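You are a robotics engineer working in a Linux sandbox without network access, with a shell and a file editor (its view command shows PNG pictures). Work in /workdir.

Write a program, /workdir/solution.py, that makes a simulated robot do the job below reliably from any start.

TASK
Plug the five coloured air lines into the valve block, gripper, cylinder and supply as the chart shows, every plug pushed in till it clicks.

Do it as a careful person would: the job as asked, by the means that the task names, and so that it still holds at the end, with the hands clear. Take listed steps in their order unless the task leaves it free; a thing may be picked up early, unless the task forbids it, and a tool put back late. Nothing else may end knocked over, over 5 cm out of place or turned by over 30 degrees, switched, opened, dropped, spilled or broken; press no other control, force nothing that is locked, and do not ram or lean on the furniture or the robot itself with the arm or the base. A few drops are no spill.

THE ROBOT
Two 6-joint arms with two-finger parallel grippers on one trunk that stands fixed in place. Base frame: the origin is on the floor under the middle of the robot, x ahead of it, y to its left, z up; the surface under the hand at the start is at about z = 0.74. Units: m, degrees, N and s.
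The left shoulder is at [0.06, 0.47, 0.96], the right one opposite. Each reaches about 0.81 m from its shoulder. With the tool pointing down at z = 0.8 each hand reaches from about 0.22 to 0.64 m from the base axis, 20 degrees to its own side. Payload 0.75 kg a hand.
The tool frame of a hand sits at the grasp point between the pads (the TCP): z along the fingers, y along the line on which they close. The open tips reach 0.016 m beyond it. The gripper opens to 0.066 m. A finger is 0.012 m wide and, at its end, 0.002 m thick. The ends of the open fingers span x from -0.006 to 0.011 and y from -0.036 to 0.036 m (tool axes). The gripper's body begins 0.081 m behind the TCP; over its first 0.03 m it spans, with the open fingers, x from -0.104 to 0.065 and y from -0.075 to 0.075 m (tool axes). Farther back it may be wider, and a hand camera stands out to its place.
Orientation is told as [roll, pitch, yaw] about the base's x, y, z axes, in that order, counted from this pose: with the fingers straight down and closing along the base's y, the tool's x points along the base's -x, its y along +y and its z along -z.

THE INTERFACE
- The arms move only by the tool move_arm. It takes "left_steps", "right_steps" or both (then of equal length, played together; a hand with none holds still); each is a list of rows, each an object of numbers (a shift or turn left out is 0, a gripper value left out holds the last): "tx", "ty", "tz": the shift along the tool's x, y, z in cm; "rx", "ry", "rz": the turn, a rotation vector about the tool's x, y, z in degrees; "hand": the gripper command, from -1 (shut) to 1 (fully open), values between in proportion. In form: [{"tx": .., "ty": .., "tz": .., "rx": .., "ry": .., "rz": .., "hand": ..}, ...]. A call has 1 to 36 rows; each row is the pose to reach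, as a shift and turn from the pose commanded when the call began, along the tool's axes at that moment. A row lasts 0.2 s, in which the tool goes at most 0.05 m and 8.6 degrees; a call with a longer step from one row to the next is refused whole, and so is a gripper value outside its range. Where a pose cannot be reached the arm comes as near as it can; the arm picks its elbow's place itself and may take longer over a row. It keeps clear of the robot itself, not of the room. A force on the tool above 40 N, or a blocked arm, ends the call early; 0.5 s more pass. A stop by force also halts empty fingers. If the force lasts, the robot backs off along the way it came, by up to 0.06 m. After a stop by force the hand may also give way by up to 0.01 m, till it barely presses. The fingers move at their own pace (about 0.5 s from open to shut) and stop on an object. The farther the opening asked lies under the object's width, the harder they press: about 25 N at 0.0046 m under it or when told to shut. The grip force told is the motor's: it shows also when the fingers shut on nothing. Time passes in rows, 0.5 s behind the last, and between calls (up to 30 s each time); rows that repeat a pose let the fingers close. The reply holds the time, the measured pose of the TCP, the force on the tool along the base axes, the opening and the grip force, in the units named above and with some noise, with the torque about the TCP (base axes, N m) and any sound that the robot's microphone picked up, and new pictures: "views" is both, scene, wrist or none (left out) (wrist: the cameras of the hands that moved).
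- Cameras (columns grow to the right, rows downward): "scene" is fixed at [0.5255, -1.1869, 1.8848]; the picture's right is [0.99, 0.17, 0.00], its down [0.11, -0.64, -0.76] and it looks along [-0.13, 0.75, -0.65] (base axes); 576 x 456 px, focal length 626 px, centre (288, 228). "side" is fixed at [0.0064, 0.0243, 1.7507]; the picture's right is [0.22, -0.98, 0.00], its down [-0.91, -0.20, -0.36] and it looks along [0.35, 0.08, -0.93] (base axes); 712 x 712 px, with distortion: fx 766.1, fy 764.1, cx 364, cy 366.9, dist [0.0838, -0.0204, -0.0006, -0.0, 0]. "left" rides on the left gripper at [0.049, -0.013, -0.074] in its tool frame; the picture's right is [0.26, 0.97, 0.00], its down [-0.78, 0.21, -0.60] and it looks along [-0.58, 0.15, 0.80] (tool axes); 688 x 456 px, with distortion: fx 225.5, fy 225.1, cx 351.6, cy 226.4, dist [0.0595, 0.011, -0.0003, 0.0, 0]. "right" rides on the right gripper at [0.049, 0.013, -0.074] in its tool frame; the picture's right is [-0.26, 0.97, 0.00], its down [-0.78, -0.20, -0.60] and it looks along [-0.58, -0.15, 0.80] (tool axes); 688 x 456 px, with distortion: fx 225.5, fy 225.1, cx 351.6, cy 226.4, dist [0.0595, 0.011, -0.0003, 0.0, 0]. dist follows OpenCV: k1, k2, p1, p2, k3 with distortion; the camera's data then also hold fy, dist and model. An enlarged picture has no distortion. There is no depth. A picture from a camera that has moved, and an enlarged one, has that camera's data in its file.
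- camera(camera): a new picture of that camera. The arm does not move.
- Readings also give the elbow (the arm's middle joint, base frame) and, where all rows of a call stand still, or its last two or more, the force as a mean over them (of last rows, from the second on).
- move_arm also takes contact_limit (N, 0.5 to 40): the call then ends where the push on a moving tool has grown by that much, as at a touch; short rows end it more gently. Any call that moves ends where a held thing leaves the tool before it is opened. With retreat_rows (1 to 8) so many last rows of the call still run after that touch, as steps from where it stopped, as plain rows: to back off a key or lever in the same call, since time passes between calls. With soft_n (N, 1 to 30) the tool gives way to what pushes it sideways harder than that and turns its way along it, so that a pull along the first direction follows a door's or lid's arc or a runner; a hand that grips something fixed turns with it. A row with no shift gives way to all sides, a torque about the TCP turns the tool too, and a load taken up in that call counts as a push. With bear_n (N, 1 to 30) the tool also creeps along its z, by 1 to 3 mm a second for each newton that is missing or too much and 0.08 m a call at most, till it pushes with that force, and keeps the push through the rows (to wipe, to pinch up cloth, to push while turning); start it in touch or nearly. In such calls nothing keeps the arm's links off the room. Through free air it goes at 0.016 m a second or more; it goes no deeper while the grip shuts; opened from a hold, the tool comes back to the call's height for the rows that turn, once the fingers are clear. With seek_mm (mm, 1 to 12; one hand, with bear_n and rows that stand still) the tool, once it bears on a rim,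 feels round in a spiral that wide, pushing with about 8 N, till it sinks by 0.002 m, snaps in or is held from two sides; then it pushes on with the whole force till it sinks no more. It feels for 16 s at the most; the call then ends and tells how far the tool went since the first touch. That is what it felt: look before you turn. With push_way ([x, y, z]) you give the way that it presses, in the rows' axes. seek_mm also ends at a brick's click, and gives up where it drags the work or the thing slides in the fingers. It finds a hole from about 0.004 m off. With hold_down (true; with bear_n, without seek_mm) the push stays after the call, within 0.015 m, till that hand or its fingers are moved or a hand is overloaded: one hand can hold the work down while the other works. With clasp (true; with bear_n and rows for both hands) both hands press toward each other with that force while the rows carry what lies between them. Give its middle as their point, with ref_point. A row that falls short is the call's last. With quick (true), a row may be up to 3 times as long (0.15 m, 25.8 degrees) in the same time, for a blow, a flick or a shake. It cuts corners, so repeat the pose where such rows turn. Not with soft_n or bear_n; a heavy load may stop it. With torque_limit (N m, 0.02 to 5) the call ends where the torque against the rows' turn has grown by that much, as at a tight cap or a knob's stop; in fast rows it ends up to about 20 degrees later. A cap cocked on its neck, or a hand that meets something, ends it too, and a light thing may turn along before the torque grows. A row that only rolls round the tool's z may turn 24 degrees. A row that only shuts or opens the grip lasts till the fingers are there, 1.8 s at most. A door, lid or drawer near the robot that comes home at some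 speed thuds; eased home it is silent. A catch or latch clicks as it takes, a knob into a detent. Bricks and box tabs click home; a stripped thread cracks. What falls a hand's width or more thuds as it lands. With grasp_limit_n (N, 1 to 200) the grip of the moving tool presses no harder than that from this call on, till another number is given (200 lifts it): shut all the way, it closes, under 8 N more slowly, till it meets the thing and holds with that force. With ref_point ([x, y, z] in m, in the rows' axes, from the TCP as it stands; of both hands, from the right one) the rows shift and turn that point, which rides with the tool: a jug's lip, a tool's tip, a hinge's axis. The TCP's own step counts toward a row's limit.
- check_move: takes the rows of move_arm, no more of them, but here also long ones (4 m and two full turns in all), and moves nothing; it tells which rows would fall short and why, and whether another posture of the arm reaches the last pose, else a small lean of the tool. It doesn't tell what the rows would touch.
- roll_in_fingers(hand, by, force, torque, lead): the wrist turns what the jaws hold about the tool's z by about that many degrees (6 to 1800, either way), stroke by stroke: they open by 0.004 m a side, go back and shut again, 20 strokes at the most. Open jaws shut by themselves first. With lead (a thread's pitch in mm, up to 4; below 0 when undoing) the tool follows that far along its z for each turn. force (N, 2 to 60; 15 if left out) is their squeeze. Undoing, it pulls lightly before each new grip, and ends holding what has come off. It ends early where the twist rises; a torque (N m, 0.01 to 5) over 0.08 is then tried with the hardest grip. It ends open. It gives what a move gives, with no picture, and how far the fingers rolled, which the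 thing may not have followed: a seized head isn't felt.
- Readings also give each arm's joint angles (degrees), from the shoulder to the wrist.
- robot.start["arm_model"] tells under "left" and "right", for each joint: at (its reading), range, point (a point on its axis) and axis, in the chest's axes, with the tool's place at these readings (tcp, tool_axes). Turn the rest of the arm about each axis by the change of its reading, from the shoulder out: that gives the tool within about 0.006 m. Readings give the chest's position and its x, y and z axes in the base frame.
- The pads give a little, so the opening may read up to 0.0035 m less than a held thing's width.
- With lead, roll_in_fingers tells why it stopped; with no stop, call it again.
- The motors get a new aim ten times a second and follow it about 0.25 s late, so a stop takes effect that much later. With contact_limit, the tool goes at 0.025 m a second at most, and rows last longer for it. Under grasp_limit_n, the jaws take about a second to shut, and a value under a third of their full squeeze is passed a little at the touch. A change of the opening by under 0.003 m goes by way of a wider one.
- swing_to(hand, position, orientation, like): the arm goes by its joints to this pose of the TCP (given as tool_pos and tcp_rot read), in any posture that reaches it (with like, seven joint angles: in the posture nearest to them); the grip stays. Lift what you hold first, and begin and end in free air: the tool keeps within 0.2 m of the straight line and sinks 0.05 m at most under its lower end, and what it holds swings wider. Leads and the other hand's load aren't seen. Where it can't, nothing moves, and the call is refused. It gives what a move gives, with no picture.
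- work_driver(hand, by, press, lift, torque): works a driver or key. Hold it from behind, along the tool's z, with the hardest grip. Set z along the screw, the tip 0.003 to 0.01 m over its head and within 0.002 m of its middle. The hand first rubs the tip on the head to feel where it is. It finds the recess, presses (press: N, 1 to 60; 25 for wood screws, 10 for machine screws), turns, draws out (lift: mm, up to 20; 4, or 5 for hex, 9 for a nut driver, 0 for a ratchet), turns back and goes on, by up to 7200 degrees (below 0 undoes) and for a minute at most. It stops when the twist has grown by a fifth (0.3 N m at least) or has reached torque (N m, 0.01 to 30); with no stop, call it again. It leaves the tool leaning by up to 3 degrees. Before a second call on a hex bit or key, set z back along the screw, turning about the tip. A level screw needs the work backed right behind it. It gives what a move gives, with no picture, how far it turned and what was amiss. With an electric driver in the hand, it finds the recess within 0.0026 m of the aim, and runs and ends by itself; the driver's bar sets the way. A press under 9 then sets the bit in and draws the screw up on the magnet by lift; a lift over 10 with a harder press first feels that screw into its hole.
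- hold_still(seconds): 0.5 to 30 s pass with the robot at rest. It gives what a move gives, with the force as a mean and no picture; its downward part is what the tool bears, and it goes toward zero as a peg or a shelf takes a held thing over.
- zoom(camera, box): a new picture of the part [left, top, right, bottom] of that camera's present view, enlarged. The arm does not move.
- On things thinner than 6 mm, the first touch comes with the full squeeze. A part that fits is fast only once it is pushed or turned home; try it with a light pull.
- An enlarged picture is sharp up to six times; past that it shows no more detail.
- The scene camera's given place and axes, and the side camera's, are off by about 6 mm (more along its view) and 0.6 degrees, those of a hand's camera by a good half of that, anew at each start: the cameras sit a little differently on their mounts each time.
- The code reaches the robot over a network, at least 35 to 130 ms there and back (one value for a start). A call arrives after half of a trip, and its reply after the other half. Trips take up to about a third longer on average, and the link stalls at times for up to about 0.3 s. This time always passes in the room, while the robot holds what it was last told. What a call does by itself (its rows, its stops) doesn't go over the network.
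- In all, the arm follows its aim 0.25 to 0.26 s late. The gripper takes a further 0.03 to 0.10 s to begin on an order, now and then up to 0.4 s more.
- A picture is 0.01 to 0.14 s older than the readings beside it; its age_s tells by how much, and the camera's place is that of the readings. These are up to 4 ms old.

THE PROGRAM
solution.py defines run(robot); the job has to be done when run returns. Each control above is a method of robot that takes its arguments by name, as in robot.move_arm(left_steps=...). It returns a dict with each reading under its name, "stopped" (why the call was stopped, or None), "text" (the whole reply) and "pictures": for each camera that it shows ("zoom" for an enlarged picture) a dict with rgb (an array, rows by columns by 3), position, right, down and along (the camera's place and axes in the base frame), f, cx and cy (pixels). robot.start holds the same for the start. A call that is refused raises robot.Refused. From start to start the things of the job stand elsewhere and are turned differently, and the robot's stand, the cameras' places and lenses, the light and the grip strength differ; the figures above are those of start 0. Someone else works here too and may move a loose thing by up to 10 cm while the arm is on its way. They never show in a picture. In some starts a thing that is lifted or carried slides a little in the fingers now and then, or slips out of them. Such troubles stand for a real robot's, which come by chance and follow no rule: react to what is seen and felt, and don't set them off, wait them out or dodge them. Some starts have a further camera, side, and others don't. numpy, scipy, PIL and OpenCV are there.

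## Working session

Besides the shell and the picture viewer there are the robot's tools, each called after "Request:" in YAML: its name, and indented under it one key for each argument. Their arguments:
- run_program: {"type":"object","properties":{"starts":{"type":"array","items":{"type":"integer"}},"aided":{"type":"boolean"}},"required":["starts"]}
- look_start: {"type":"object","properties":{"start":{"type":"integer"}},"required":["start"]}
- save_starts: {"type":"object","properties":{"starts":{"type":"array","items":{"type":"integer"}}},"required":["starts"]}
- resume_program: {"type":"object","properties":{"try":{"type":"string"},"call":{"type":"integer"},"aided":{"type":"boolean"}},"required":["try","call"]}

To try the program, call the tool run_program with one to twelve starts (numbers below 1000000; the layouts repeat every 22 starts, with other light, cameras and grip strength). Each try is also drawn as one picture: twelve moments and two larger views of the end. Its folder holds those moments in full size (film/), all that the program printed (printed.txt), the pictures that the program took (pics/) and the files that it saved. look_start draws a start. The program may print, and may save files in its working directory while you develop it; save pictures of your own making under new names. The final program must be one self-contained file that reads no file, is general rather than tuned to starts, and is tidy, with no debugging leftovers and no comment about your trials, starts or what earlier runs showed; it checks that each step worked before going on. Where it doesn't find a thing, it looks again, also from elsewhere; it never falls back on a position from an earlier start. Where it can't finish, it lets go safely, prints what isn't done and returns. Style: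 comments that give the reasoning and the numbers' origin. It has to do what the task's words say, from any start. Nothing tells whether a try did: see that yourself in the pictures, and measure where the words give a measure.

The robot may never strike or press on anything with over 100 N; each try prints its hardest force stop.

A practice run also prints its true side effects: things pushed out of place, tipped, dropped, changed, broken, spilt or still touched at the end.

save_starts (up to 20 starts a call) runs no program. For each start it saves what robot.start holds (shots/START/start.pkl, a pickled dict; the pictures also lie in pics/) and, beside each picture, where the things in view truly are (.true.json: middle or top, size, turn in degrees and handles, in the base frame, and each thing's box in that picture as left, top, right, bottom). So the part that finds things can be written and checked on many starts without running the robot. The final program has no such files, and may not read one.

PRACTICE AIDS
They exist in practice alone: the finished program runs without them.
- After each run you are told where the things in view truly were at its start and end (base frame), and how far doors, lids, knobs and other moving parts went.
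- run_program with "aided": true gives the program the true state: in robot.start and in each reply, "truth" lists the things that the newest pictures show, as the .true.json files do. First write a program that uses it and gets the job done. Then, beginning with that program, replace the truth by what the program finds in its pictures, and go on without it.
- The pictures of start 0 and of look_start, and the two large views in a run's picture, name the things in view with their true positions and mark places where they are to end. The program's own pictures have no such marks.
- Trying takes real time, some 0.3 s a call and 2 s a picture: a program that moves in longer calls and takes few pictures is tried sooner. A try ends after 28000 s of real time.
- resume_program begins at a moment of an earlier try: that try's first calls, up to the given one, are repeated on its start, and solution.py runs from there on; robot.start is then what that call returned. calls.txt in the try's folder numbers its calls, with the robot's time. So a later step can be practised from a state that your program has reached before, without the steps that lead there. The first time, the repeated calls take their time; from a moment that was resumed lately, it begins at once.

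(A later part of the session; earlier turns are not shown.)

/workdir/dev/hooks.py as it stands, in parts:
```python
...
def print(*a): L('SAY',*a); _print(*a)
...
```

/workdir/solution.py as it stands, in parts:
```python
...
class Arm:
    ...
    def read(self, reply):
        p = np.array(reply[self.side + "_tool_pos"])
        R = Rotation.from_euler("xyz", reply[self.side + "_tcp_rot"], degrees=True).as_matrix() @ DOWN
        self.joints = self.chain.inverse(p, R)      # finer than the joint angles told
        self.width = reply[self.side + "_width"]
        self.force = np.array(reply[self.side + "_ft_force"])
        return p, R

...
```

```bash
cd /workdir && cat src/30_ports.py src/35_calibrate.py src/45_room.py src/55_survey.py; grep -n -i -E "open\(|truth|pickle|debug|trial|\bruns?\b|start [0-9]" solution.py; python3 - <<'E'
import ast,re
src=open('/workdir/solution.py').read(); t=ast.parse(src)
names=[n.name for n in ast.walk(t) if isinstance(n,(ast.FunctionDef,ast.ClassDef))]+[x.id for n in t.body if isinstance(n,ast.Assign) for tg in n.targets for x in ast.walk(tg) if isinstance(x,ast.Name)]+[(a.asname or a.name) for n in t.body if isinstance(n,(ast.Import,ast.ImportFrom)) for a in n.names]
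print('used once:',[n for n in set(names) if len(re.findall(r'\b'+n+r'\b',src))<2])
E
```

```text
# ---- Finding the ports -----------------------------------------------------------------------------

BORE = 0.0038       # radius of the dark middle of a port
# A port's brass from the mouth back, fitted to its outline: radius, corners round it, depth.
PORT_RINGS = (0.0072, 24, 0.0), (0.008, 24, 0.0008), (0.0088, 6, 0.004), (0.0088, 6, 0.0095)


def circle(radius, count):
    angle = 2 * math.pi * np.arange(count) / count
    return radius * np.column_stack([np.sin(angle), np.cos(angle)])


def port_near(view, image, guess, reach, seen=None):
    """The port nearest to a point: the pixel of its bore and how well it fits (0 to 1).

    The picture is laid onto the plane of the mouth and compared with the port's outline from
    that side. Parts that the fingers or the plug hide (seen is 0) don't count."""
    step, size = 0.00025, 84
    ray = guess - view.place
    drift = -ray[1:] / ray[0]    # how a point behind the mouth shifts in the mouth's plane
    corners = np.vstack([circle(r, n) + drift * depth for r, n, depth in PORT_RINGS])
    middle = np.round((corners.min(0) + corners.max(0)) / 2 / step) * step
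    shape = np.zeros((2 * size + 1, 2 * size + 1), np.uint8)
    dots = lambda points: np.round(((points - middle) / step + size) * 16).astype(np.int32)
    cv2.fillConvexPoly(shape, cv2.convexHull(dots(corners)), 255, cv2.LINE_AA, 4)
    cv2.fillConvexPoly(shape, dots(circle(BORE, 24)), 0, cv2.LINE_AA, 4)
    blur = 0.9 * np.linalg.norm(ray) / view.f / step
    shape = cv2.GaussianBlur(shape.astype(np.float32) / 255, (0, 0), blur, sigmaY=blur / unit(ray)[0])
    window = cv2.dilate((shape > 0.3).astype(np.uint8), np.ones((5, 5)), iterations=7).astype(np.float32)

    half = size + int(reach / step)
    dy, dz = np.meshgrid(*[np.arange(-half, half + 1) * step] * 2)
    pixels = view.project(guess + np.stack([0 * dy, dy + middle[0], dz + middle[1]], -1))
    weight = view.holds(pixels).astype(np.float32) * (1 if seen is None else sample(seen, pixels))
    patch = sample(image, pixels)
    total = lambda a, b: cv2.matchTemplate(a * weight, b * window, cv2.TM_CCORR)
    n = total(1, 1) + 1
    a, b = total(patch, 1) / n, total(1, shape) / n
    spread = (total(patch ** 2, 1) / n - a * a + 0.003) * (total(1, shape ** 2) / n - b * b + 0.003)
    score = (total(patch, shape) / n - a * b) / np.sqrt(spread)
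    score *= ramp(total(1, shape) / shape.sum(), 0.1, 0.4 if seen is not None else 1.0)
    row, column = np.unravel_index(score.argmax(), score.shape)
    shift = (np.array([0, column, row]) - [0, half - size, half - size]) * step
    return view.project(guess + shift), float(score.max())


def find_bores(view):
    """The pixels of the bores of all ports that are in plain view."""
    image = brass(view.rgb)
    count, _, stats, middles = cv2.connectedComponentsWithStats((image > 0.5).astype(np.uint8))
    found = []
    for blob in range(1, count):
        guess = view.on_level(middles[blob], PORT_Z)
        ray = guess - view.place
        slant = (unit(ray) @ view.axes[:, 2]) ** 3
        area = stats[blob, cv2.CC_STAT_AREA] * slant * (np.linalg.norm(ray) / view.f) ** 2
        # A whole port shows some 280 square mm; seen from over 68 degrees off, its bore is lost.
        if 110e-6 < area < 350e-6 and unit(ray)[0] > 0.37:
            pixel, fit = port_near(view, image, guess - [0.005, 0, 0], 0.004)
            if fit > 0.86:
                found.append(pixel)
    return np.array(found).reshape(-1, 2)


def name_bores(points):
    """Tell the ports apart by their spacing: {index of the port: index of the point}.

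    A camera that is tilted 6 degrees from its reading stretches the row by up to 15 % and
    unevenly, so each pair of points is tried as each pair of ports, with several such warps."""
    best, best_score = {}, 0
    order = np.argsort(-points[:, 1])
    for i, j in itertools.combinations(order, 2):
        span = points[j] - points[i]
        length = np.linalg.norm(span)
        if abs(span[0]) > 0.3 * length:
            continue
        for a, b in itertools.combinations(range(len(ALONG)), 2):
            if not 0.85 < length / (ALONG[b] - ALONG[a]) < 1.15:
                continue
            for warp in (-0.3, -0.15, 0, 0.15, 0.3):
                along = (ALONG - ALONG[a]) / (1 + warp * (ALONG - ALONG[a]))
                places = points[i] + np.outer(along / along[b], span)
                apart = np.linalg.norm(places[:, None] - points, axis=2)
                score = ramp(apart.min(1), 0.007, 0.0).sum()
                if score > best_score:
                    best_score = score
                    best = {k: int(apart[k].argmin()) for k in range(len(ALONG)) if apart[k].min() < 0.005}
    return best
# ---- The row of ports as a gauge for the arms ------------------------------------------------------

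class Row:
    """Where the row of ports stands: its first mouth, and the way (yaw) that plugs go in."""

    def __init__(self, x, y, yaw):
        self.state = np.array([x, y, yaw])
        self.yaw, self.axes = yaw, rz(yaw)
        self.origin = np.array([x, y, TABLE])
        self.mouths = self.world(np.column_stack([0 * ALONG, -ALONG, 0 * ALONG + PORT_Z - TABLE]))

    def world(self, points):
        return self.origin + points @ self.axes.T

    def local(self, points):
        return (points - self.origin) @ self.axes

    def mouth(self, port):
        return self.mouths[list(PORTS).index(port)]

    def seat(self, port):
        """The state of a plug that is home in a port."""
        return np.array([*self.mouth(port) + SEATED * self.axes[:, 0], self.yaw, 0, 0])


def find_fingers(arm, views):
    """Place the camera on the hand by the open fingers: they alone are dark in every picture."""
    light = np.max([v.rgb.max(2) / np.percentile(v.rgb.max(2), 80) for v in views], 0)
    view = copy.copy(views[0])
    view.place, view.axes = arm.mount
    fingers = lambda x: [(finger(OPEN, side) - TIP - x[:3]) @ turn(x[3:]) + TIP for side in (-arm.own, arm.own)]
    x, share = fit_outline([(view, ramp(light, 0.9, 0.3).astype(np.float32), None)], fingers, np.zeros(6),
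                           np.array([0.004] * 3 + [0.01] * 3), (0.012, 0.008, 0.004, 0.002, 0.001, 0.001))
    if share > 0.6:
        arm.true_mount = TIP + x[:3] + turn(x[3:]) @ (arm.mount[0] - TIP), turn(x[3:]) @ arm.mount[1]
    return share


def adjust(row, sightings):
    """The row and the arms' errors that best explain {arm: [(view, ports, pixels), ...]}."""
    arms, size = list(sightings), len(ERROR_SIZES)
    scale = np.concatenate([[1, 1, 0.05]] + [ERROR_SIZES] * len(arms))

    def misses(x):
        mouths, out = Row(*x[:3]).mouths, []
        for arm, errors in zip(arms, x[3:].reshape(-1, size)):
            for view, ports, pixels in sightings[arm]:
                place, axes = arm.camera(view.joints, errors)
                local = (mouths[ports] - place) @ axes
                off = local[:, :2] - local[:, 2:] * (pixels - view.centre) / view.f
                out.append((off * unit(local)[:, 2:]).ravel() / 0.0004)    # a sighting is good to 0.4 mm
        return np.concatenate(out + [x[2:] / scale[2:]])

    start = np.concatenate([row.state] + [arm.errors for arm in arms])
    fit = least_squares(misses, start, x_scale=scale, loss="soft_l1", f_scale=2.0)
    for arm, errors in zip(arms, fit.x[3:].reshape(-1, size)):
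        arm.errors = errors
    return Row(*fit.x[:3]), 0.0004 * np.sqrt(np.mean(fit.fun[:2 - len(start)] ** 2))
# ---- Keeping clear ---------------------------------------------------------------------------------

# The units as boxes, measured in mm: from and to, behind the mouths, along the row and over the table.
UNITS = np.array([
    [3, 70, -29, 29, 0, 6], [9, 56, -21, 21, 0, 71], [8, 60, -21, 21, 71, 130],     # supply and gauge
    [3, 70, 47, 154, 0, 6], [9, 56, 56, 146, 0, 71], [20, 44, 72, 129, 71, 112],    # gripper and jaws
    [3, 70, 173, 410, 0, 6], [9, 56, 183, 401, 0, 71],                              # valve block
    [14, 52, 197, 260, 71, 98], [14, 52, 323, 386, 71, 98],                         # its coils and buttons
    [3, 70, 441, 592, 0, 6], [8, 58, 446, 587, 0, 75], [24, 42, 587, 620, 30, 50],  # cylinder and rod
] + [[0, 9, 1000 * along - 9, 1000 * along + 9, 31, 49] for along in ALONG]) / 1000
# Where the hand has no business: the chart behind the units, and the next bench.
BEYOND = np.array([[105, 400, -300, 900, 0, 300], [-400, 400, 800, 1200, 0, 300]]) / 1000


class Room:
    """What a hand must not touch: the units, the plugs that are in, and the other arm."""

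    def __init__(self):
        self.row = None
        self.seated = set()     # ports whose plugs have clicked
        self.working = None     # the arm that is over the table; the other one rests

    def boxes(self):
        plugs = [[-0.04, 0, PORTS[port] - 0.008, PORTS[port] + 0.008, 0.032, 0.048] for port in self.seated]
        return np.vstack([UNITS, np.reshape(plugs, (-1, 6))])

    def solids(self):
        return [self.row.world(np.array([[x, -along, z] for x in b[:2] for along in b[2:4] for z in b[4:]]))
                for b in self.boxes()]

    def clearance(self, arm, p, R, width):
        """The hand's least distance from all that; only the fingers may come near the table."""
        fingers, rest = hand_points(round(width, 3), arm.own)
        points = self.row.local(np.vstack([fingers, rest]) @ R.T + p) * [1, -1, 1]
        boxes = np.vstack([self.boxes(), BEYOND])
        low, high = boxes[:, ::2], boxes[:, 1::2]
        near = np.maximum(low - points.max(0), points.min(0) - high).max(1) < 0.03
        outside = np.maximum(np.maximum(low[near] - points[:, None], points[:, None] - high[near]), 0)
        return min(math.sqrt((outside ** 2).sum(2).min(initial=0.03 ** 2)), points[len(fingers):, 2].min() - 0.015)

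    def make_way(self, arm):
        """Send the other arm to rest before this one works."""
        if self.working not in (None, arm):
            self.travel(self.working, *self.working.rest)
        self.working = arm

    def travel(self, arm, p, R, width=None):
        """Through free air: the TCP goes straight, so a held line is never stretched on the way,
        and the hand turns as its joints would by themselves, which keeps them in their ranges.
        Where that comes too near to anything, the way bows up and back."""
        self.make_way(arm)
        start, goal = arm.pose()[0], arm.joints_for(p, R)
        count = max(arm.rows_to(p, R, 0.04), int(np.abs(goal - arm.joints).max() / math.radians(9)))
        widest = max(arm.width, width or 0)
        enough = min(0.015, *(self.clearance(arm, *arm.pose(joints), widest) - 0.001 for joints in (arm.joints, goal)))
        ways = []
        for back, up in ((0, 0), (0, 0.03), (0.03, 0.03), (0.03, 0.07), (0.07, 0.07), (0.07, 0.12), (0.12, 0.12)):
            path = []
            for t in eased(count):
                even = arm.joints + t * (goal - arm.joints)
                bow = math.sin(math.pi * t) * np.array([-back, 0, up])
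                joints = arm.joints_for(start + t * (p - start) + bow, arm.pose(even)[1])
                path.append(np.clip(even + wrap(joints - even), *arm.chain.range.T))
            ways.append((min(self.clearance(arm, *arm.pose(joints), widest) for joints in path), path))
            if ways[-1][0] > enough:
                break
        arm.follow(max(ways, key=lambda way: way[0])[1], width)
# ---- Looking round ---------------------------------------------------------------------------------

# Parts of a hand camera's picture (as for the left hand).
WIDE_BOX = [121, 0, 581, 215]       # all that the open fingers leave free
TABLE_BOX = [161, 0, 541, 215]
HOVER_BOX = [261, 80, 441, 210]     # round what lies 45 mm beyond the fingertips
GRIP_BOX = [258, 140, 450, 266]     # a held plug, and the port between the fingers


def find_row(arm):
    """Look for the ports from well above, from one place after another till they show.
    Gives the picture, which bore in it is which port, and the row as it shows there."""
    for x, y, tilt in ((0.32, 0.14, 36), (0.27, 0.14, 40), (0.33, 0.24, 32),
                       (0.33, 0.06, 32), (0.36, 0.16, 42), (0.25, 0.28, 40)):
        arm.swing(np.array([x, y * arm.own, 1.04]), attitude(-arm.own * math.radians(15), math.radians(tilt)), width=OPEN)
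        view = arm.look(WIDE_BOX)
        points = view.on_level(find_bores(view), PORT_Z)
        names = name_bores(points)
        if len(names) >= 7:    # with fewer, another part of the row may fit as well
            points = points[list(names.values())]
            return view, names, Row(points[:, 0].mean(), (points[:, 1] + ALONG[list(names)]).mean(), 0)
    raise Failed("the row of ports was not found")


def calibration_poses(arm, row, view):
    """Poses near the table that show three ports or more, each as unlike those before as can be."""
    view, random, poses = copy.copy(view), np.random.default_rng(0), []
    low, high = [0.07, -0.05, 0.87, -95, 0, -30], [0.24, 0.42, 0.98, 95, 40, 30]    # postures like those of the work
    for back, y, z, yaw, tilt, lean in random.uniform(low, high, (1500, 6)):
        p, R = np.array([row.origin[0] - back, y * arm.own, z]), attitude(*np.radians([yaw, tilt, lean]))
        if arm.reaches(p, R) and arm.chain.stretch(p, R) < 0.96:
            view.place, view.axes = arm.camera(arm.joints_for(p, R))
            pixels, rays = view.project(row.mouths), row.mouths - view.place
            plain = view.holds(pixels, 40) & (sample(view.seen, pixels + [0, 25]) > 0.9)
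            if (plain & (unit(rays)[:, 0] > 0.45) & (np.linalg.norm(rays, axis=1) < 0.36)).sum() >= 3:
                poses.append((p, R))
    joints = np.array([arm.joints_for(*pose) for pose in poses]) * [1, 2, 2, 1, 1, 1]
    apart = np.linalg.norm(joints - joints.mean(0), axis=1)
    for _ in poses:
        k = apart.argmax()
        apart = np.minimum(apart, np.linalg.norm(joints - joints[k], axis=1))
        yield poses[k]


def calibrate(arms, room):
    """Find the row of ports, and from it how far each hand truly is from its readings.

    The readings are some degrees off, which is centimetres at arm's length. The ports are a known
    pattern at a known height, so pictures of them from many postures tell those errors."""
    sightings, room.row, room.working = {}, None, None
    for arm in arms:
        arm.errors = np.zeros(len(ERROR_SIZES))
        arm.swing(*arm.rest, width=OPEN)
    for arm in arms:
        room.make_way(arm)
        first, names, row = find_row(arm)
        sightings[arm] = [(first, list(names), find_bores(first)[list(names.values())])]
        room.row, miss = adjust(room.row or row, sightings)
        views, poses = [first], calibration_poses(arm, room.row, first)
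        for count in (7, 4, 4):    # seven pictures place the hand to about 1 mm; more are taken if they disagree
            for pose in sorted(itertools.islice(poses, count), key=lambda pose: -arm.joints_for(*pose)[5]):
                room.travel(arm, *pose)
                view = arm.look(WIDE_BOX)
                views.append(view)
                bores = find_bores(view)
                apart = np.linalg.norm(room.row.mouths[:, None] - view.on_level(bores, PORT_Z), axis=2)
                ports = np.flatnonzero(apart.min(1, initial=1) < 0.018)    # under half their least spacing
                if len(ports):
                    sightings[arm].append((view, ports, bores[apart[ports].argmin(1)]))
                    room.row, miss = adjust(room.row, sightings)
            fingers = find_fingers(arm, views)
            room.row, miss = adjust(room.row, sightings)
            if len(sightings[arm]) >= 7 and miss < 0.0007 and fingers > 0.6:
                break
        if len(sightings[arm]) < 4 or miss > 0.002:    # worse than that, the fingers would miss a plug
            raise Failed(f"the {arm.side} hand's pictures of the ports do not agree")


def survey(arms, room, shift=0.0):
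    """Each hand looks down on its half of the table: up to the units, then at the near edge."""
    views = []
    for arm in sorted(arms, key=lambda arm: arm is not room.working):
        for back, tilt in ((0.14, 12), (0.17, -10)):
            p = room.row.world(np.array([-back, shift - ALONG[-1] / 2 + 0.2 * arm.own, 0.35]))
            R = attitude(-arm.own * math.radians(15), math.radians(tilt))    # the camera is turned so on the hand
            while arm.chain.stretch(p, R) > 0.97:
                p += 0.01 * unit(arm.chain.shoulder - p)
            room.travel(arm, p, R, OPEN)
            views.append(arm.look(TABLE_BOX))
    return views
401:        """Run through these joint readings, a row each, leading every joint by its friction."""
1285:        the edge would run off the table, and one that is too near the units to be taken would be
1551:        if end.other.port:    # the hose must stay slack, or else run through the fingers, which it does for some 30 mm
1860:def run(robot):
used once: []
```

Request:
run_program:
  starts: [365,369,370,387,391,392,409,413,414,431,435,436]

```text
start 365: the program ran to its end; ended at 671 s after 487 calls; force stops 0; side effects: none; picture: runs/043_start365/film.png
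truly, at the start (base frame, m): red air line middle [0.303, -0.065, 0.743]; red hose plug middle [0.314, 0.172, 0.747], turned -12.0 degrees; red hose plug middle [0.292, -0.302, 0.747], turned -10.0 degrees; blue air line middle [0.352, 0.124, 0.743]; blue hose plug middle [0.414, 0.353, 0.747], turned -23.0 degrees; blue hose plug middle [0.288, -0.105, 0.747], turned -104.0 degrees; yellow air line middle [0.523, -0.052, 0.743]; yellow hose plug middle [0.542, 0.184, 0.747], turned -13.0 degrees; yellow hose plug middle [0.496, -0.287, 0.747], turned -11.0 degrees; black air line middle [0.479, -0.044, 0.744]; black hose plug middle [0.411, 0.183, 0.747], turned 6.0 degrees; black hose plug middle [0.543, -0.272, 0.747], turned -5.0 degrees; green air line middle [0.487, 0.055, 0.744]; green hose plug middle [0.492, 0.292, 0.747], turned -10.0 degrees; green hose plug middle [0.469, -0.182, 0.747], turned -98.0 degrees; model finger middle [0.405, -0.5, 0.769], turned -90.0 degrees
truly, at the end (base frame, m): red air line middle [0.423, -0.146, 0.761]; red hose plug middle [0.538, -0.042, 0.78], turned 88.0 degrees; red hose plug middle [0.539, -0.255, 0.78], turned 80.0 degrees; blue air line middle [0.418, 0.127, 0.759]; blue hose plug middle [0.539, 0.168, 0.78], turned -52.0 degrees; blue hose plug middle [0.539, 0.084, 0.78], turned 104.0 degrees; yellow air line middle [0.442, 0.145, 0.761]; yellow hose plug middle [0.539, 0.29, 0.78], turned -126.0 degrees; yellow hose plug middle [0.539, 0.001, 0.78], turned -92.0 degrees; black air line middle [0.418, -0.135, 0.757]; black hose plug middle [0.539, -0.084, 0.78], turned 90.0 degrees; black hose plug middle [0.538, -0.195, 0.78], turned 151.0 degrees; green air line middle [0.424, 0.105, 0.757]; green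 hose plug middle [0.539, 0.212, 0.78], turned 84.0 degrees; green hose plug middle [0.539, 0.041, 0.78], turned -90.0 degrees; model forearm middle [0.491, -0.594, 0.922], turned to 120.0 degrees (shut 0.0, open 120.0)
truly, parts that move: model forearm turns from 0 (shut) to 120 (open) degrees: 120 at the start, 120 to 120 on the way, 120 at the end
All ten plugs have clicked in.

start 369: the program ran to its end; ended at 607 s after 432 calls; force stops 0; side effects: none; picture: runs/043_start369/film.png
truly, at the start (base frame, m): red air line middle [0.336, -0.066, 0.743]; red hose plug middle [0.318, 0.171, 0.747], turned -4.0 degrees; red hose plug middle [0.354, -0.302, 0.747], turned -4.0 degrees; blue air line middle [0.438, 0.156, 0.743]; blue hose plug middle [0.382, 0.387, 0.747], turned 12.0 degrees; blue hose plug middle [0.491, -0.075, 0.747], turned 4.0 degrees; yellow air line middle [0.399, 0.043, 0.743]; yellow hose plug middle [0.423, 0.279, 0.747], turned -87.0 degrees; yellow hose plug middle [0.374, -0.193, 0.747], turned -12.0 degrees; black air line middle [0.527, -0.017, 0.744]; black hose plug middle [0.488, 0.21, 0.747], turned -70.0 degrees; black hose plug middle [0.516, -0.251, 0.747], turned -11.0 degrees; green air line middle [0.509, 0.104, 0.743]; green hose plug middle [0.551, 0.336, 0.747], turned -19.0 degrees; green hose plug middle [0.467, -0.129, 0.747], turned -15.0 degrees
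truly, at the end (base frame, m): red air line middle [0.424, -0.146, 0.758]; red hose plug middle [0.539, -0.042, 0.78], turned 82.0 degrees; red hose plug middle [0.539, -0.255, 0.78], turned 76.0 degrees; blue air line middle [0.453, 0.138, 0.757]; blue hose plug middle [0.538, 0.168, 0.78], turned -91.0 degrees; blue hose plug middle [0.539, 0.084, 0.78], turned 92.0 degrees; yellow air line middle [0.437, 0.142, 0.759]; yellow hose plug middle [0.539, 0.29, 0.78], turned 21.0 degrees; yellow hose plug middle [0.538, 0.0, 0.78], turned -90.0 degrees; black air line middle [0.439, -0.19, 0.758]; black hose plug middle [0.538, -0.084, 0.78], turned 100.0 degrees; black hose plug middle [0.538, -0.196, 0.78], turned 100.0 degrees; green air line middle [0.479, 0.103, 0.759]; green hose plug middle [0.539, 0.212, 0.78], turned 88.0 degrees; green hose plug middle [0.539, 0.043, 0.781], turned -90.0 degrees; model forearm middle [0.491, -0.594, 0.922], turned to 120.0 degrees (shut 0.0, open 120.0)
truly, parts that move: model forearm turns from 0 (shut) to 120 (open) degrees: 120 at the start, 120 to 120 on the way, 120 at the end
All ten plugs have clicked in.

start 370: the program ran to its end; ended at 663 s after 479 calls; force stops 0; side effects: none; picture: runs/043_start370/film.png
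truly, at the start (base frame, m): red air line middle [0.321, -0.05, 0.743]; red hose plug middle [0.285, 0.185, 0.747], turned 3.0 degrees; red hose plug middle [0.359, -0.284, 0.747], turned 5.0 degrees; blue air line middle [0.33, 0.039, 0.744]; blue hose plug middle [0.353, 0.275, 0.747], turned -6.0 degrees; blue hose plug middle [0.289, -0.194, 0.747], turned -6.0 degrees; yellow air line middle [0.521, 0.118, 0.744]; yellow hose plug middle [0.559, 0.353, 0.747], turned -14.0 degrees; yellow hose plug middle [0.495, -0.117, 0.752], turned -178.0 degrees; black air line middle [0.462, 0.05, 0.744]; black hose plug middle [0.417, 0.283, 0.747], turned 2.0 degrees; black hose plug middle [0.512, -0.181, 0.747], turned 96.0 degrees; green air line middle [0.498, -0.036, 0.743]; green hose plug middle [0.544, 0.195, 0.747], turned -15.0 degrees; green hose plug middle [0.449, -0.268, 0.747], turned -16.0 degrees; model finger middle [0.405, -0.5, 0.769], turned -90.0 degrees
truly, at the end (base frame, m): red air line middle [0.424, -0.146, 0.759]; red hose plug middle [0.539, -0.042, 0.78], turned 89.0 degrees; red hose plug middle [0.539, -0.255, 0.78], turned 26.0 degrees; blue air line middle [0.418, 0.122, 0.758]; blue hose plug middle [0.539, 0.168, 0.779], turned 18.0 degrees; blue hose plug middle [0.539, 0.084, 0.78], turned -84.0 degrees; yellow air line middle [0.443, 0.158, 0.761]; yellow hose plug middle [0.539, 0.29, 0.78], turned 88.0 degrees; yellow hose plug middle [0.539, 0.001, 0.78], turned 87.0 degrees; black air line middle [0.432, -0.177, 0.757]; black hose plug middle [0.539, -0.084, 0.779], turned 55.0 degrees; black hose plug middle [0.539, -0.195, 0.78], turned 157.0 degrees; green air line middle [0.423, 0.106, 0.757]; green hose plug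 middle [0.539, 0.212, 0.779], turned 84.0 degrees; green hose plug middle [0.538, 0.041, 0.78], turned -86.0 degrees; model forearm middle [0.492, -0.594, 0.922], turned to 120.0 degrees (shut 0.0, open 120.0)
truly, parts that move: model forearm turns from 0 (shut) to 120 (open) degrees: 120 at the start, 120 to 120 on the way, 120 at the end
Trying again, as the plug slipped out.
All ten plugs have clicked in.

start 387: the program ran to its end; ended at 665 s after 511 calls; force stops 2, the hardest at 40 N; side effects: none; picture: runs/043_start387/film.png
truly, at the start (base frame, m): red air line middle [0.303, -0.065, 0.743]; red hose plug middle [0.314, 0.172, 0.747], turned -12.0 degrees; red hose plug middle [0.292, -0.302, 0.747], turned -10.0 degrees; blue air line middle [0.352, 0.124, 0.743]; blue hose plug middle [0.414, 0.353, 0.747], turned -23.0 degrees; blue hose plug middle [0.288, -0.105, 0.747], turned -104.0 degrees; yellow air line middle [0.523, -0.052, 0.743]; yellow hose plug middle [0.542, 0.184, 0.747], turned -13.0 degrees; yellow hose plug middle [0.496, -0.287, 0.747], turned -11.0 degrees; black air line middle [0.479, -0.044, 0.744]; black hose plug middle [0.411, 0.183, 0.747], turned 6.0 degrees; black hose plug middle [0.543, -0.272, 0.747], turned -5.0 degrees; green air line middle [0.487, 0.055, 0.744]; green hose plug middle [0.492, 0.292, 0.747], turned -10.0 degrees; green hose plug middle [0.469, -0.182, 0.747], turned -98.0 degrees; finger tip middle [0.387, 0.515, 0.749], turned -100.0 degrees
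truly, at the end (base frame, m): red air line middle [0.424, -0.147, 0.759]; red hose plug middle [0.539, -0.042, 0.78], turned 86.0 degrees; red hose plug middle [0.539, -0.255, 0.78], turned -173.0 degrees; blue air line middle [0.418, 0.124, 0.759]; blue hose plug middle [0.539, 0.168, 0.78], turned -48.0 degrees; blue hose plug middle [0.539, 0.084, 0.779], turned 97.0 degrees; yellow air line middle [0.444, 0.141, 0.761]; yellow hose plug middle [0.539, 0.29, 0.78], turned -79.0 degrees; yellow hose plug middle [0.539, 0.0, 0.78], turned -90.0 degrees; black air line middle [0.42, -0.143, 0.757]; black hose plug middle [0.539, -0.084, 0.78], turned 92.0 degrees; black hose plug middle [0.539, -0.195, 0.78], turned -94.0 degrees; green air line middle [0.426, 0.103, 0.756]; green hose plug middle [0.539, 0.212, 0.78], turned -3.0 degrees; green hose plug middle [0.539, 0.042, 0.779], turned -92.0 degrees; model forearm middle [0.491, -0.594, 0.922], turned to 120.0 degrees (shut 0.0, open 120.0)
truly, parts that move: model forearm turns from 0 (shut) to 120 (open) degrees: 120 at the start, 120 to 120 on the way, 120 at the end
All ten plugs have clicked in.

start 391: the program ran to its end; ended at 650 s after 464 calls; force stops 0; side effects: none; picture: runs/043_start391/film.png
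truly, at the start (base frame, m): red air line middle [0.336, -0.066, 0.743]; red hose plug middle [0.318, 0.171, 0.747], turned -4.0 degrees; red hose plug middle [0.354, -0.302, 0.747], turned -4.0 degrees; blue air line middle [0.438, 0.157, 0.743]; blue hose plug middle [0.382, 0.387, 0.747], turned 12.0 degrees; blue hose plug middle [0.491, -0.075, 0.747], turned 4.0 degrees; yellow air line middle [0.399, 0.043, 0.743]; yellow hose plug middle [0.423, 0.279, 0.747], turned -87.0 degrees; yellow hose plug middle [0.374, -0.193, 0.747], turned -12.0 degrees; black air line middle [0.527, -0.017, 0.744]; black hose plug middle [0.488, 0.21, 0.747], turned -70.0 degrees; black hose plug middle [0.516, -0.251, 0.747], turned -11.0 degrees; green air line middle [0.509, 0.104, 0.743]; green hose plug middle [0.55, 0.337, 0.747], turned -19.0 degrees; green hose plug middle [0.467, -0.129, 0.747], turned -15.0 degrees; model finger middle [0.405, -0.5, 0.769], turned -90.0 degrees
truly, at the end (base frame, m): red air line middle [0.424, -0.146, 0.759]; red hose plug middle [0.539, -0.042, 0.78], turned 93.0 degrees; red hose plug middle [0.539, -0.255, 0.78], turned 129.0 degrees; blue air line middle [0.46, 0.12, 0.76]; blue hose plug middle [0.538, 0.168, 0.78], turned 90.0 degrees; blue hose plug middle [0.539, 0.084, 0.78], turned 88.0 degrees; yellow air line middle [0.439, 0.146, 0.759]; yellow hose plug middle [0.539, 0.29, 0.78], turned -140.0 degrees; yellow hose plug middle [0.539, 0.0, 0.78], turned -90.0 degrees; black air line middle [0.431, -0.182, 0.757]; black hose plug middle [0.539, -0.084, 0.78], turned -23.0 degrees; black hose plug middle [0.539, -0.195, 0.78], turned 89.0 degrees; green air line middle [0.485, 0.103, 0.765]; green hose plug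 middle [0.539, 0.212, 0.78], turned 58.0 degrees; green hose plug middle [0.539, 0.041, 0.78], turned -87.0 degrees; model forearm middle [0.492, -0.594, 0.922], turned to 120.0 degrees (shut 0.0, open 120.0)
truly, parts that move: model forearm turns from 0 (shut) to 120 (open) degrees: 120 at the start, 120 to 120 on the way, 120 at the end
Trying again, as the plug slipped out.
All ten plugs have clicked in.

start 392: the program ran to its end; ended at 611 s after 464 calls; force stops 0; side effects: none; picture: runs/043_start392/film.png
truly, at the start (base frame, m): red air line middle [0.321, -0.05, 0.743]; red hose plug middle [0.285, 0.185, 0.747], turned 3.0 degrees; red hose plug middle [0.359, -0.284, 0.747], turned 5.0 degrees; blue air line middle [0.33, 0.039, 0.744]; blue hose plug middle [0.353, 0.275, 0.747], turned -6.0 degrees; blue hose plug middle [0.289, -0.194, 0.747], turned -6.0 degrees; yellow air line middle [0.521, 0.118, 0.744]; yellow hose plug middle [0.559, 0.352, 0.747], turned -14.0 degrees; yellow hose plug middle [0.495, -0.118, 0.752], turned -178.0 degrees; black air line middle [0.462, 0.05, 0.744]; black hose plug middle [0.417, 0.283, 0.747], turned 2.0 degrees; black hose plug middle [0.512, -0.182, 0.747], turned 96.0 degrees; green air line middle [0.498, -0.036, 0.743]; green hose plug middle [0.544, 0.195, 0.747], turned -15.0 degrees; green hose plug middle [0.449, -0.268, 0.747], turned -16.0 degrees
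truly, at the end (base frame, m): red air line middle [0.424, -0.147, 0.759]; red hose plug middle [0.539, -0.042, 0.78], turned 89.0 degrees; red hose plug middle [0.539, -0.255, 0.78], turned 139.0 degrees; blue air line middle [0.417, 0.122, 0.761]; blue hose plug middle [0.538, 0.168, 0.78], turned 58.0 degrees; blue hose plug middle [0.539, 0.084, 0.781], turned 70.0 degrees; yellow air line middle [0.438, 0.146, 0.762]; yellow hose plug middle [0.539, 0.29, 0.78], turned -96.0 degrees; yellow hose plug middle [0.539, 0.0, 0.78], turned -86.0 degrees; black air line middle [0.433, -0.18, 0.758]; black hose plug middle [0.539, -0.084, 0.78], turned 72.0 degrees; black hose plug middle [0.538, -0.195, 0.78], turned 100.0 degrees; green air line middle [0.427, 0.1, 0.759]; green hose plug middle [0.539, 0.212, 0.78], turned 93.0 degrees; green hose plug middle [0.538, 0.041, 0.78], turned -87.0 degrees; model forearm middle [0.491, -0.594, 0.922], turned to 120.0 degrees (shut 0.0, open 120.0)
truly, parts that move: model forearm turns from 0 (shut) to 120 (open) degrees: 120 at the start, 120 to 120 on the way, 120 at the end
All ten plugs have clicked in.

start 409: the program ran to its end; ended at 693 s after 540 calls; force stops 2, the hardest at 40 N; side effects: none; picture: runs/043_start409/film.png
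truly, at the start (base frame, m): red air line middle [0.303, -0.065, 0.743]; red hose plug middle [0.314, 0.172, 0.747], turned -12.0 degrees; red hose plug middle [0.292, -0.302, 0.747], turned -10.0 degrees; blue air line middle [0.352, 0.124, 0.743]; blue hose plug middle [0.414, 0.353, 0.747], turned -23.0 degrees; blue hose plug middle [0.288, -0.105, 0.747], turned -104.0 degrees; yellow air line middle [0.523, -0.052, 0.743]; yellow hose plug middle [0.542, 0.184, 0.747], turned -13.0 degrees; yellow hose plug middle [0.496, -0.287, 0.747], turned -11.0 degrees; black air line middle [0.479, -0.044, 0.744]; black hose plug middle [0.411, 0.183, 0.747], turned 6.0 degrees; black hose plug middle [0.543, -0.272, 0.747], turned -5.0 degrees; green air line middle [0.487, 0.055, 0.744]; green hose plug middle [0.492, 0.292, 0.747], turned -10.0 degrees; green hose plug middle [0.469, -0.182, 0.747], turned -98.0 degrees
truly, at the end (base frame, m): red air line middle [0.423, -0.147, 0.761]; red hose plug middle [0.539, -0.043, 0.78], turned 97.0 degrees; red hose plug middle [0.539, -0.255, 0.78], turned 74.0 degrees; blue air line middle [0.418, 0.125, 0.758]; blue hose plug middle [0.538, 0.168, 0.78], turned -86.0 degrees; blue hose plug middle [0.539, 0.084, 0.779], turned -168.0 degrees; yellow air line middle [0.444, 0.145, 0.761]; yellow hose plug middle [0.539, 0.29, 0.779], turned -5.0 degrees; yellow hose plug middle [0.539, 0.0, 0.781], turned -86.0 degrees; black air line middle [0.419, -0.141, 0.758]; black hose plug middle [0.538, -0.084, 0.781], turned 96.0 degrees; black hose plug middle [0.539, -0.195, 0.78], turned 90.0 degrees; green air line middle [0.427, 0.1, 0.757]; green hose plug middle [0.539, 0.211, 0.779], turned 73.0 degrees; green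 hose plug middle [0.539, 0.042, 0.78], turned -90.0 degrees; model forearm middle [0.491, -0.594, 0.922], turned to 120.0 degrees (shut 0.0, open 120.0)
truly, parts that move: model forearm turns from 0 (shut) to 120 (open) degrees: 120 at the start, 120 to 120 on the way, 120 at the end
Trying again, as the fingers did not close on the black hose alone.
All ten plugs have clicked in.

start 413: the program ran to its end; ended at 637 s after 471 calls; force stops 0; side effects: none; picture: runs/043_start413/film.png
truly, at the start (base frame, m): red air line middle [0.336, -0.066, 0.743]; red hose plug middle [0.318, 0.171, 0.747], turned -4.0 degrees; red hose plug middle [0.354, -0.302, 0.747], turned -4.0 degrees; blue air line middle [0.438, 0.156, 0.743]; blue hose plug middle [0.382, 0.387, 0.747], turned 12.0 degrees; blue hose plug middle [0.491, -0.075, 0.747], turned 4.0 degrees; yellow air line middle [0.399, 0.043, 0.743]; yellow hose plug middle [0.423, 0.279, 0.747], turned -87.0 degrees; yellow hose plug middle [0.374, -0.193, 0.747], turned -12.0 degrees; black air line middle [0.527, -0.017, 0.744]; black hose plug middle [0.488, 0.21, 0.747], turned -70.0 degrees; black hose plug middle [0.516, -0.251, 0.747], turned -11.0 degrees; green air line middle [0.509, 0.104, 0.743]; green hose plug middle [0.551, 0.336, 0.747], turned -19.0 degrees; green hose plug middle [0.467, -0.129, 0.747], turned -15.0 degrees
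truly, at the end (base frame, m): red air line middle [0.423, -0.148, 0.761]; red hose plug middle [0.539, -0.042, 0.781], turned 112.0 degrees; red hose plug middle [0.538, -0.255, 0.781], turned 48.0 degrees; blue air line middle [0.422, 0.138, 0.759]; blue hose plug middle [0.539, 0.168, 0.779], turned -5.0 degrees; blue hose plug middle [0.539, 0.084, 0.779], turned 94.0 degrees; yellow air line middle [0.438, 0.143, 0.758]; yellow hose plug middle [0.538, 0.29, 0.779], turned -15.0 degrees; yellow hose plug middle [0.538, 0.0, 0.78], turned -90.0 degrees; black air line middle [0.431, -0.174, 0.758]; black hose plug middle [0.539, -0.084, 0.78], turned -75.0 degrees; black hose plug middle [0.539, -0.195, 0.78], turned 92.0 degrees; green air line middle [0.477, 0.084, 0.757]; green hose plug middle [0.539, 0.211, 0.779], turned 89.0 degrees; green hose plug middle [0.539, 0.041, 0.78], turned -86.0 degrees; model forearm middle [0.491, -0.594, 0.922], turned to 120.0 degrees (shut 0.0, open 120.0)
truly, parts that move: model forearm turns from 0 (shut) to 120 (open) degrees: 120 at the start, 120 to 120 on the way, 120 at the end
All ten plugs have clicked in.

start 414: the program ran to its end; ended at 657 s after 488 calls; force stops 0; side effects: none; picture: runs/043_start414/film.png
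truly, at the start (base frame, m): red air line middle [0.321, -0.05, 0.743]; red hose plug middle [0.285, 0.185, 0.747], turned 3.0 degrees; red hose plug middle [0.359, -0.284, 0.747], turned 5.0 degrees; blue air line middle [0.33, 0.039, 0.744]; blue hose plug middle [0.353, 0.275, 0.747], turned -6.0 degrees; blue hose plug middle [0.289, -0.194, 0.747], turned -6.0 degrees; yellow air line middle [0.521, 0.118, 0.744]; yellow hose plug middle [0.559, 0.352, 0.747], turned -14.0 degrees; yellow hose plug middle [0.495, -0.118, 0.752], turned -178.0 degrees; black air line middle [0.462, 0.05, 0.744]; black hose plug middle [0.417, 0.283, 0.747], turned 2.0 degrees; black hose plug middle [0.512, -0.182, 0.747], turned 96.0 degrees; green air line middle [0.498, -0.036, 0.743]; green hose plug middle [0.544, 0.195, 0.747], turned -15.0 degrees; green hose plug middle [0.449, -0.268, 0.747], turned -16.0 degrees
truly, at the end (base frame, m): red air line middle [0.423, -0.148, 0.759]; red hose plug middle [0.538, -0.042, 0.78], turned 90.0 degrees; red hose plug middle [0.539, -0.255, 0.78], turned 176.0 degrees; blue air line middle [0.418, 0.126, 0.759]; blue hose plug middle [0.538, 0.168, 0.78], turned 6.0 degrees; blue hose plug middle [0.539, 0.084, 0.78], turned 140.0 degrees; yellow air line middle [0.437, 0.145, 0.761]; yellow hose plug middle [0.538, 0.29, 0.78], turned -93.0 degrees; yellow hose plug middle [0.539, 0.0, 0.78], turned -88.0 degrees; black air line middle [0.429, -0.174, 0.757]; black hose plug middle [0.538, -0.084, 0.78], turned -25.0 degrees; black hose plug middle [0.538, -0.195, 0.78], turned -148.0 degrees; green air line middle [0.428, 0.096, 0.757]; green hose plug middle [0.538, 0.211, 0.78], turned 48.0 degrees; green hose plug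 middle [0.539, 0.041, 0.78], turned -85.0 degrees; model forearm middle [0.491, -0.594, 0.922], turned to 120.0 degrees (shut 0.0, open 120.0)
truly, parts that move: model forearm turns from 0 (shut) to 120 (open) degrees: 120 at the start, 120 to 120 on the way, 120 at the end
All ten plugs have clicked in.

start 431: the program ran to its end; ended at 611 s after 461 calls; force stops 0; side effects: none; picture: runs/043_start431/film.png
truly, at the start (base frame, m): red air line middle [0.303, -0.065, 0.743]; red hose plug middle [0.314, 0.172, 0.747], turned -12.0 degrees; red hose plug middle [0.292, -0.302, 0.747], turned -10.0 degrees; blue air line middle [0.352, 0.124, 0.743]; blue hose plug middle [0.414, 0.353, 0.747], turned -23.0 degrees; blue hose plug middle [0.288, -0.105, 0.747], turned -104.0 degrees; yellow air line middle [0.523, -0.052, 0.743]; yellow hose plug middle [0.542, 0.184, 0.747], turned -13.0 degrees; yellow hose plug middle [0.496, -0.287, 0.747], turned -11.0 degrees; black air line middle [0.479, -0.044, 0.744]; black hose plug middle [0.411, 0.183, 0.747], turned 6.0 degrees; black hose plug middle [0.543, -0.272, 0.747], turned -5.0 degrees; green air line middle [0.487, 0.055, 0.744]; green hose plug middle [0.492, 0.292, 0.747], turned -10.0 degrees; green hose plug middle [0.469, -0.182, 0.747], turned -98.0 degrees; finger tip middle [0.387, 0.515, 0.749], turned -100.0 degrees
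truly, at the end (base frame, m): red air line middle [0.424, -0.146, 0.76]; red hose plug middle [0.539, -0.042, 0.78], turned 84.0 degrees; red hose plug middle [0.539, -0.255, 0.78], turned 36.0 degrees; blue air line middle [0.418, 0.133, 0.76]; blue hose plug middle [0.539, 0.168, 0.78], turned -144.0 degrees; blue hose plug middle [0.539, 0.084, 0.779], turned 117.0 degrees; yellow air line middle [0.44, 0.138, 0.76]; yellow hose plug middle [0.539, 0.29, 0.779], turned 75.0 degrees; yellow hose plug middle [0.539, -0.001, 0.78], turned -88.0 degrees; black air line middle [0.419, -0.14, 0.757]; black hose plug middle [0.539, -0.084, 0.78], turned -44.0 degrees; black hose plug middle [0.539, -0.195, 0.78], turned -106.0 degrees; green air line middle [0.42, 0.12, 0.757]; green hose plug middle [0.539, 0.212, 0.78], turned -58.0 degrees; green hose plug middle [0.539, 0.041, 0.78], turned -89.0 degrees; model forearm middle [0.491, -0.594, 0.922], turned to 120.0 degrees (shut 0.0, open 120.0)
truly, parts that move: model forearm turns from 0 (shut) to 120 (open) degrees: 120 at the start, 120 to 120 on the way, 120 at the end
All ten plugs have clicked in.

start 435: the program ran to its end; ended at 724 s after 522 calls; force stops 2, the hardest at 40 N; side effects: none; picture: runs/043_start435/film.png
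truly, at the start (base frame, m): red air line middle [0.336, -0.066, 0.743]; red hose plug middle [0.318, 0.171, 0.747], turned -4.0 degrees; red hose plug middle [0.354, -0.302, 0.747], turned -4.0 degrees; blue air line middle [0.438, 0.156, 0.743]; blue hose plug middle [0.382, 0.387, 0.747], turned 12.0 degrees; blue hose plug middle [0.491, -0.075, 0.747], turned 4.0 degrees; yellow air line middle [0.399, 0.043, 0.743]; yellow hose plug middle [0.423, 0.279, 0.747], turned -87.0 degrees; yellow hose plug middle [0.374, -0.193, 0.747], turned -12.0 degrees; black air line middle [0.527, -0.017, 0.744]; black hose plug middle [0.488, 0.21, 0.747], turned -70.0 degrees; black hose plug middle [0.516, -0.251, 0.747], turned -11.0 degrees; green air line middle [0.509, 0.104, 0.743]; green hose plug middle [0.551, 0.336, 0.747], turned -19.0 degrees; green hose plug middle [0.467, -0.129, 0.747], turned -15.0 degrees; finger tip middle [0.387, 0.515, 0.749], turned -100.0 degrees
truly, at the end (base frame, m): red air line middle [0.423, -0.146, 0.759]; red hose plug middle [0.538, -0.042, 0.78], turned 98.0 degrees; red hose plug middle [0.538, -0.255, 0.78], turned -9.0 degrees; blue air line middle [0.447, 0.133, 0.759]; blue hose plug middle [0.539, 0.168, 0.78], turned -90.0 degrees; blue hose plug middle [0.539, 0.084, 0.779], turned 108.0 degrees; yellow air line middle [0.438, 0.146, 0.758]; yellow hose plug middle [0.539, 0.29, 0.78], turned -92.0 degrees; yellow hose plug middle [0.539, 0.0, 0.78], turned -90.0 degrees; black air line middle [0.435, -0.184, 0.76]; black hose plug middle [0.539, -0.084, 0.78], turned -89.0 degrees; black hose plug middle [0.539, -0.195, 0.78], turned 80.0 degrees; green air line middle [0.472, 0.101, 0.757]; green hose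 plug middle [0.539, 0.212, 0.78], turned 90.0 degrees; green hose plug middle [0.539, 0.042, 0.78], turned -90.0 degrees; model forearm middle [0.491, -0.594, 0.922], turned to 120.0 degrees (shut 0.0, open 120.0)
truly, parts that move: model forearm turns from 0 (shut) to 120 (open) degrees: 120 at the start, 120 to 120 on the way, 120 at the end
Trying again, as the fingers did not close on the yellow hose alone.
Trying again, as the fingers did not close on the yellow hose alone.
All ten plugs have clicked in.

start 436: the program ran to its end; ended at 631 s after 460 calls; force stops 0; side effects: none; picture: runs/043_start436/film.png
truly, at the start (base frame, m): red air line middle [0.321, -0.05, 0.743]; red hose plug middle [0.285, 0.185, 0.747], turned 3.0 degrees; red hose plug middle [0.359, -0.284, 0.747], turned 5.0 degrees; blue air line middle [0.33, 0.039, 0.744]; blue hose plug middle [0.353, 0.275, 0.747], turned -6.0 degrees; blue hose plug middle [0.289, -0.194, 0.747], turned -6.0 degrees; yellow air line middle [0.521, 0.118, 0.744]; yellow hose plug middle [0.559, 0.352, 0.747], turned -14.0 degrees; yellow hose plug middle [0.495, -0.118, 0.752], turned -178.0 degrees; black air line middle [0.462, 0.05, 0.744]; black hose plug middle [0.417, 0.283, 0.747], turned 2.0 degrees; black hose plug middle [0.512, -0.182, 0.747], turned 96.0 degrees; green air line middle [0.498, -0.036, 0.743]; green hose plug middle [0.544, 0.195, 0.747], turned -15.0 degrees; green hose plug middle [0.449, -0.268, 0.747], turned -16.0 degrees; finger tip middle [0.387, 0.515, 0.749], turned -100.0 degrees
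truly, at the end (base frame, m): red air line middle [0.424, -0.146, 0.758]; red hose plug middle [0.538, -0.042, 0.78], turned 88.0 degrees; red hose plug middle [0.539, -0.255, 0.78], turned 105.0 degrees; blue air line middle [0.418, 0.128, 0.758]; blue hose plug middle [0.539, 0.168, 0.779], turned 17.0 degrees; blue hose plug middle [0.539, 0.084, 0.78], turned -102.0 degrees; yellow air line middle [0.437, 0.145, 0.761]; yellow hose plug middle [0.539, 0.29, 0.78], turned -90.0 degrees; yellow hose plug middle [0.539, 0.0, 0.78], turned -89.0 degrees; black air line middle [0.437, -0.184, 0.759]; black hose plug middle [0.539, -0.084, 0.78], turned -88.0 degrees; black hose plug middle [0.538, -0.195, 0.78], turned -38.0 degrees; green air line middle [0.425, 0.103, 0.757]; green hose plug middle [0.539, 0.211, 0.78], turned 65.0 degrees; green hose plug middle [0.539, 0.041, 0.78], turned -89.0 degrees; model forearm middle [0.491, -0.594, 0.922], turned to 120.0 degrees (shut 0.0, open 120.0)
truly, parts that move: model forearm turns from 0 (shut) to 120 (open) degrees: 120 at the start, 120 to 120 on the way, 120 at the end
All ten plugs have clicked in.
```

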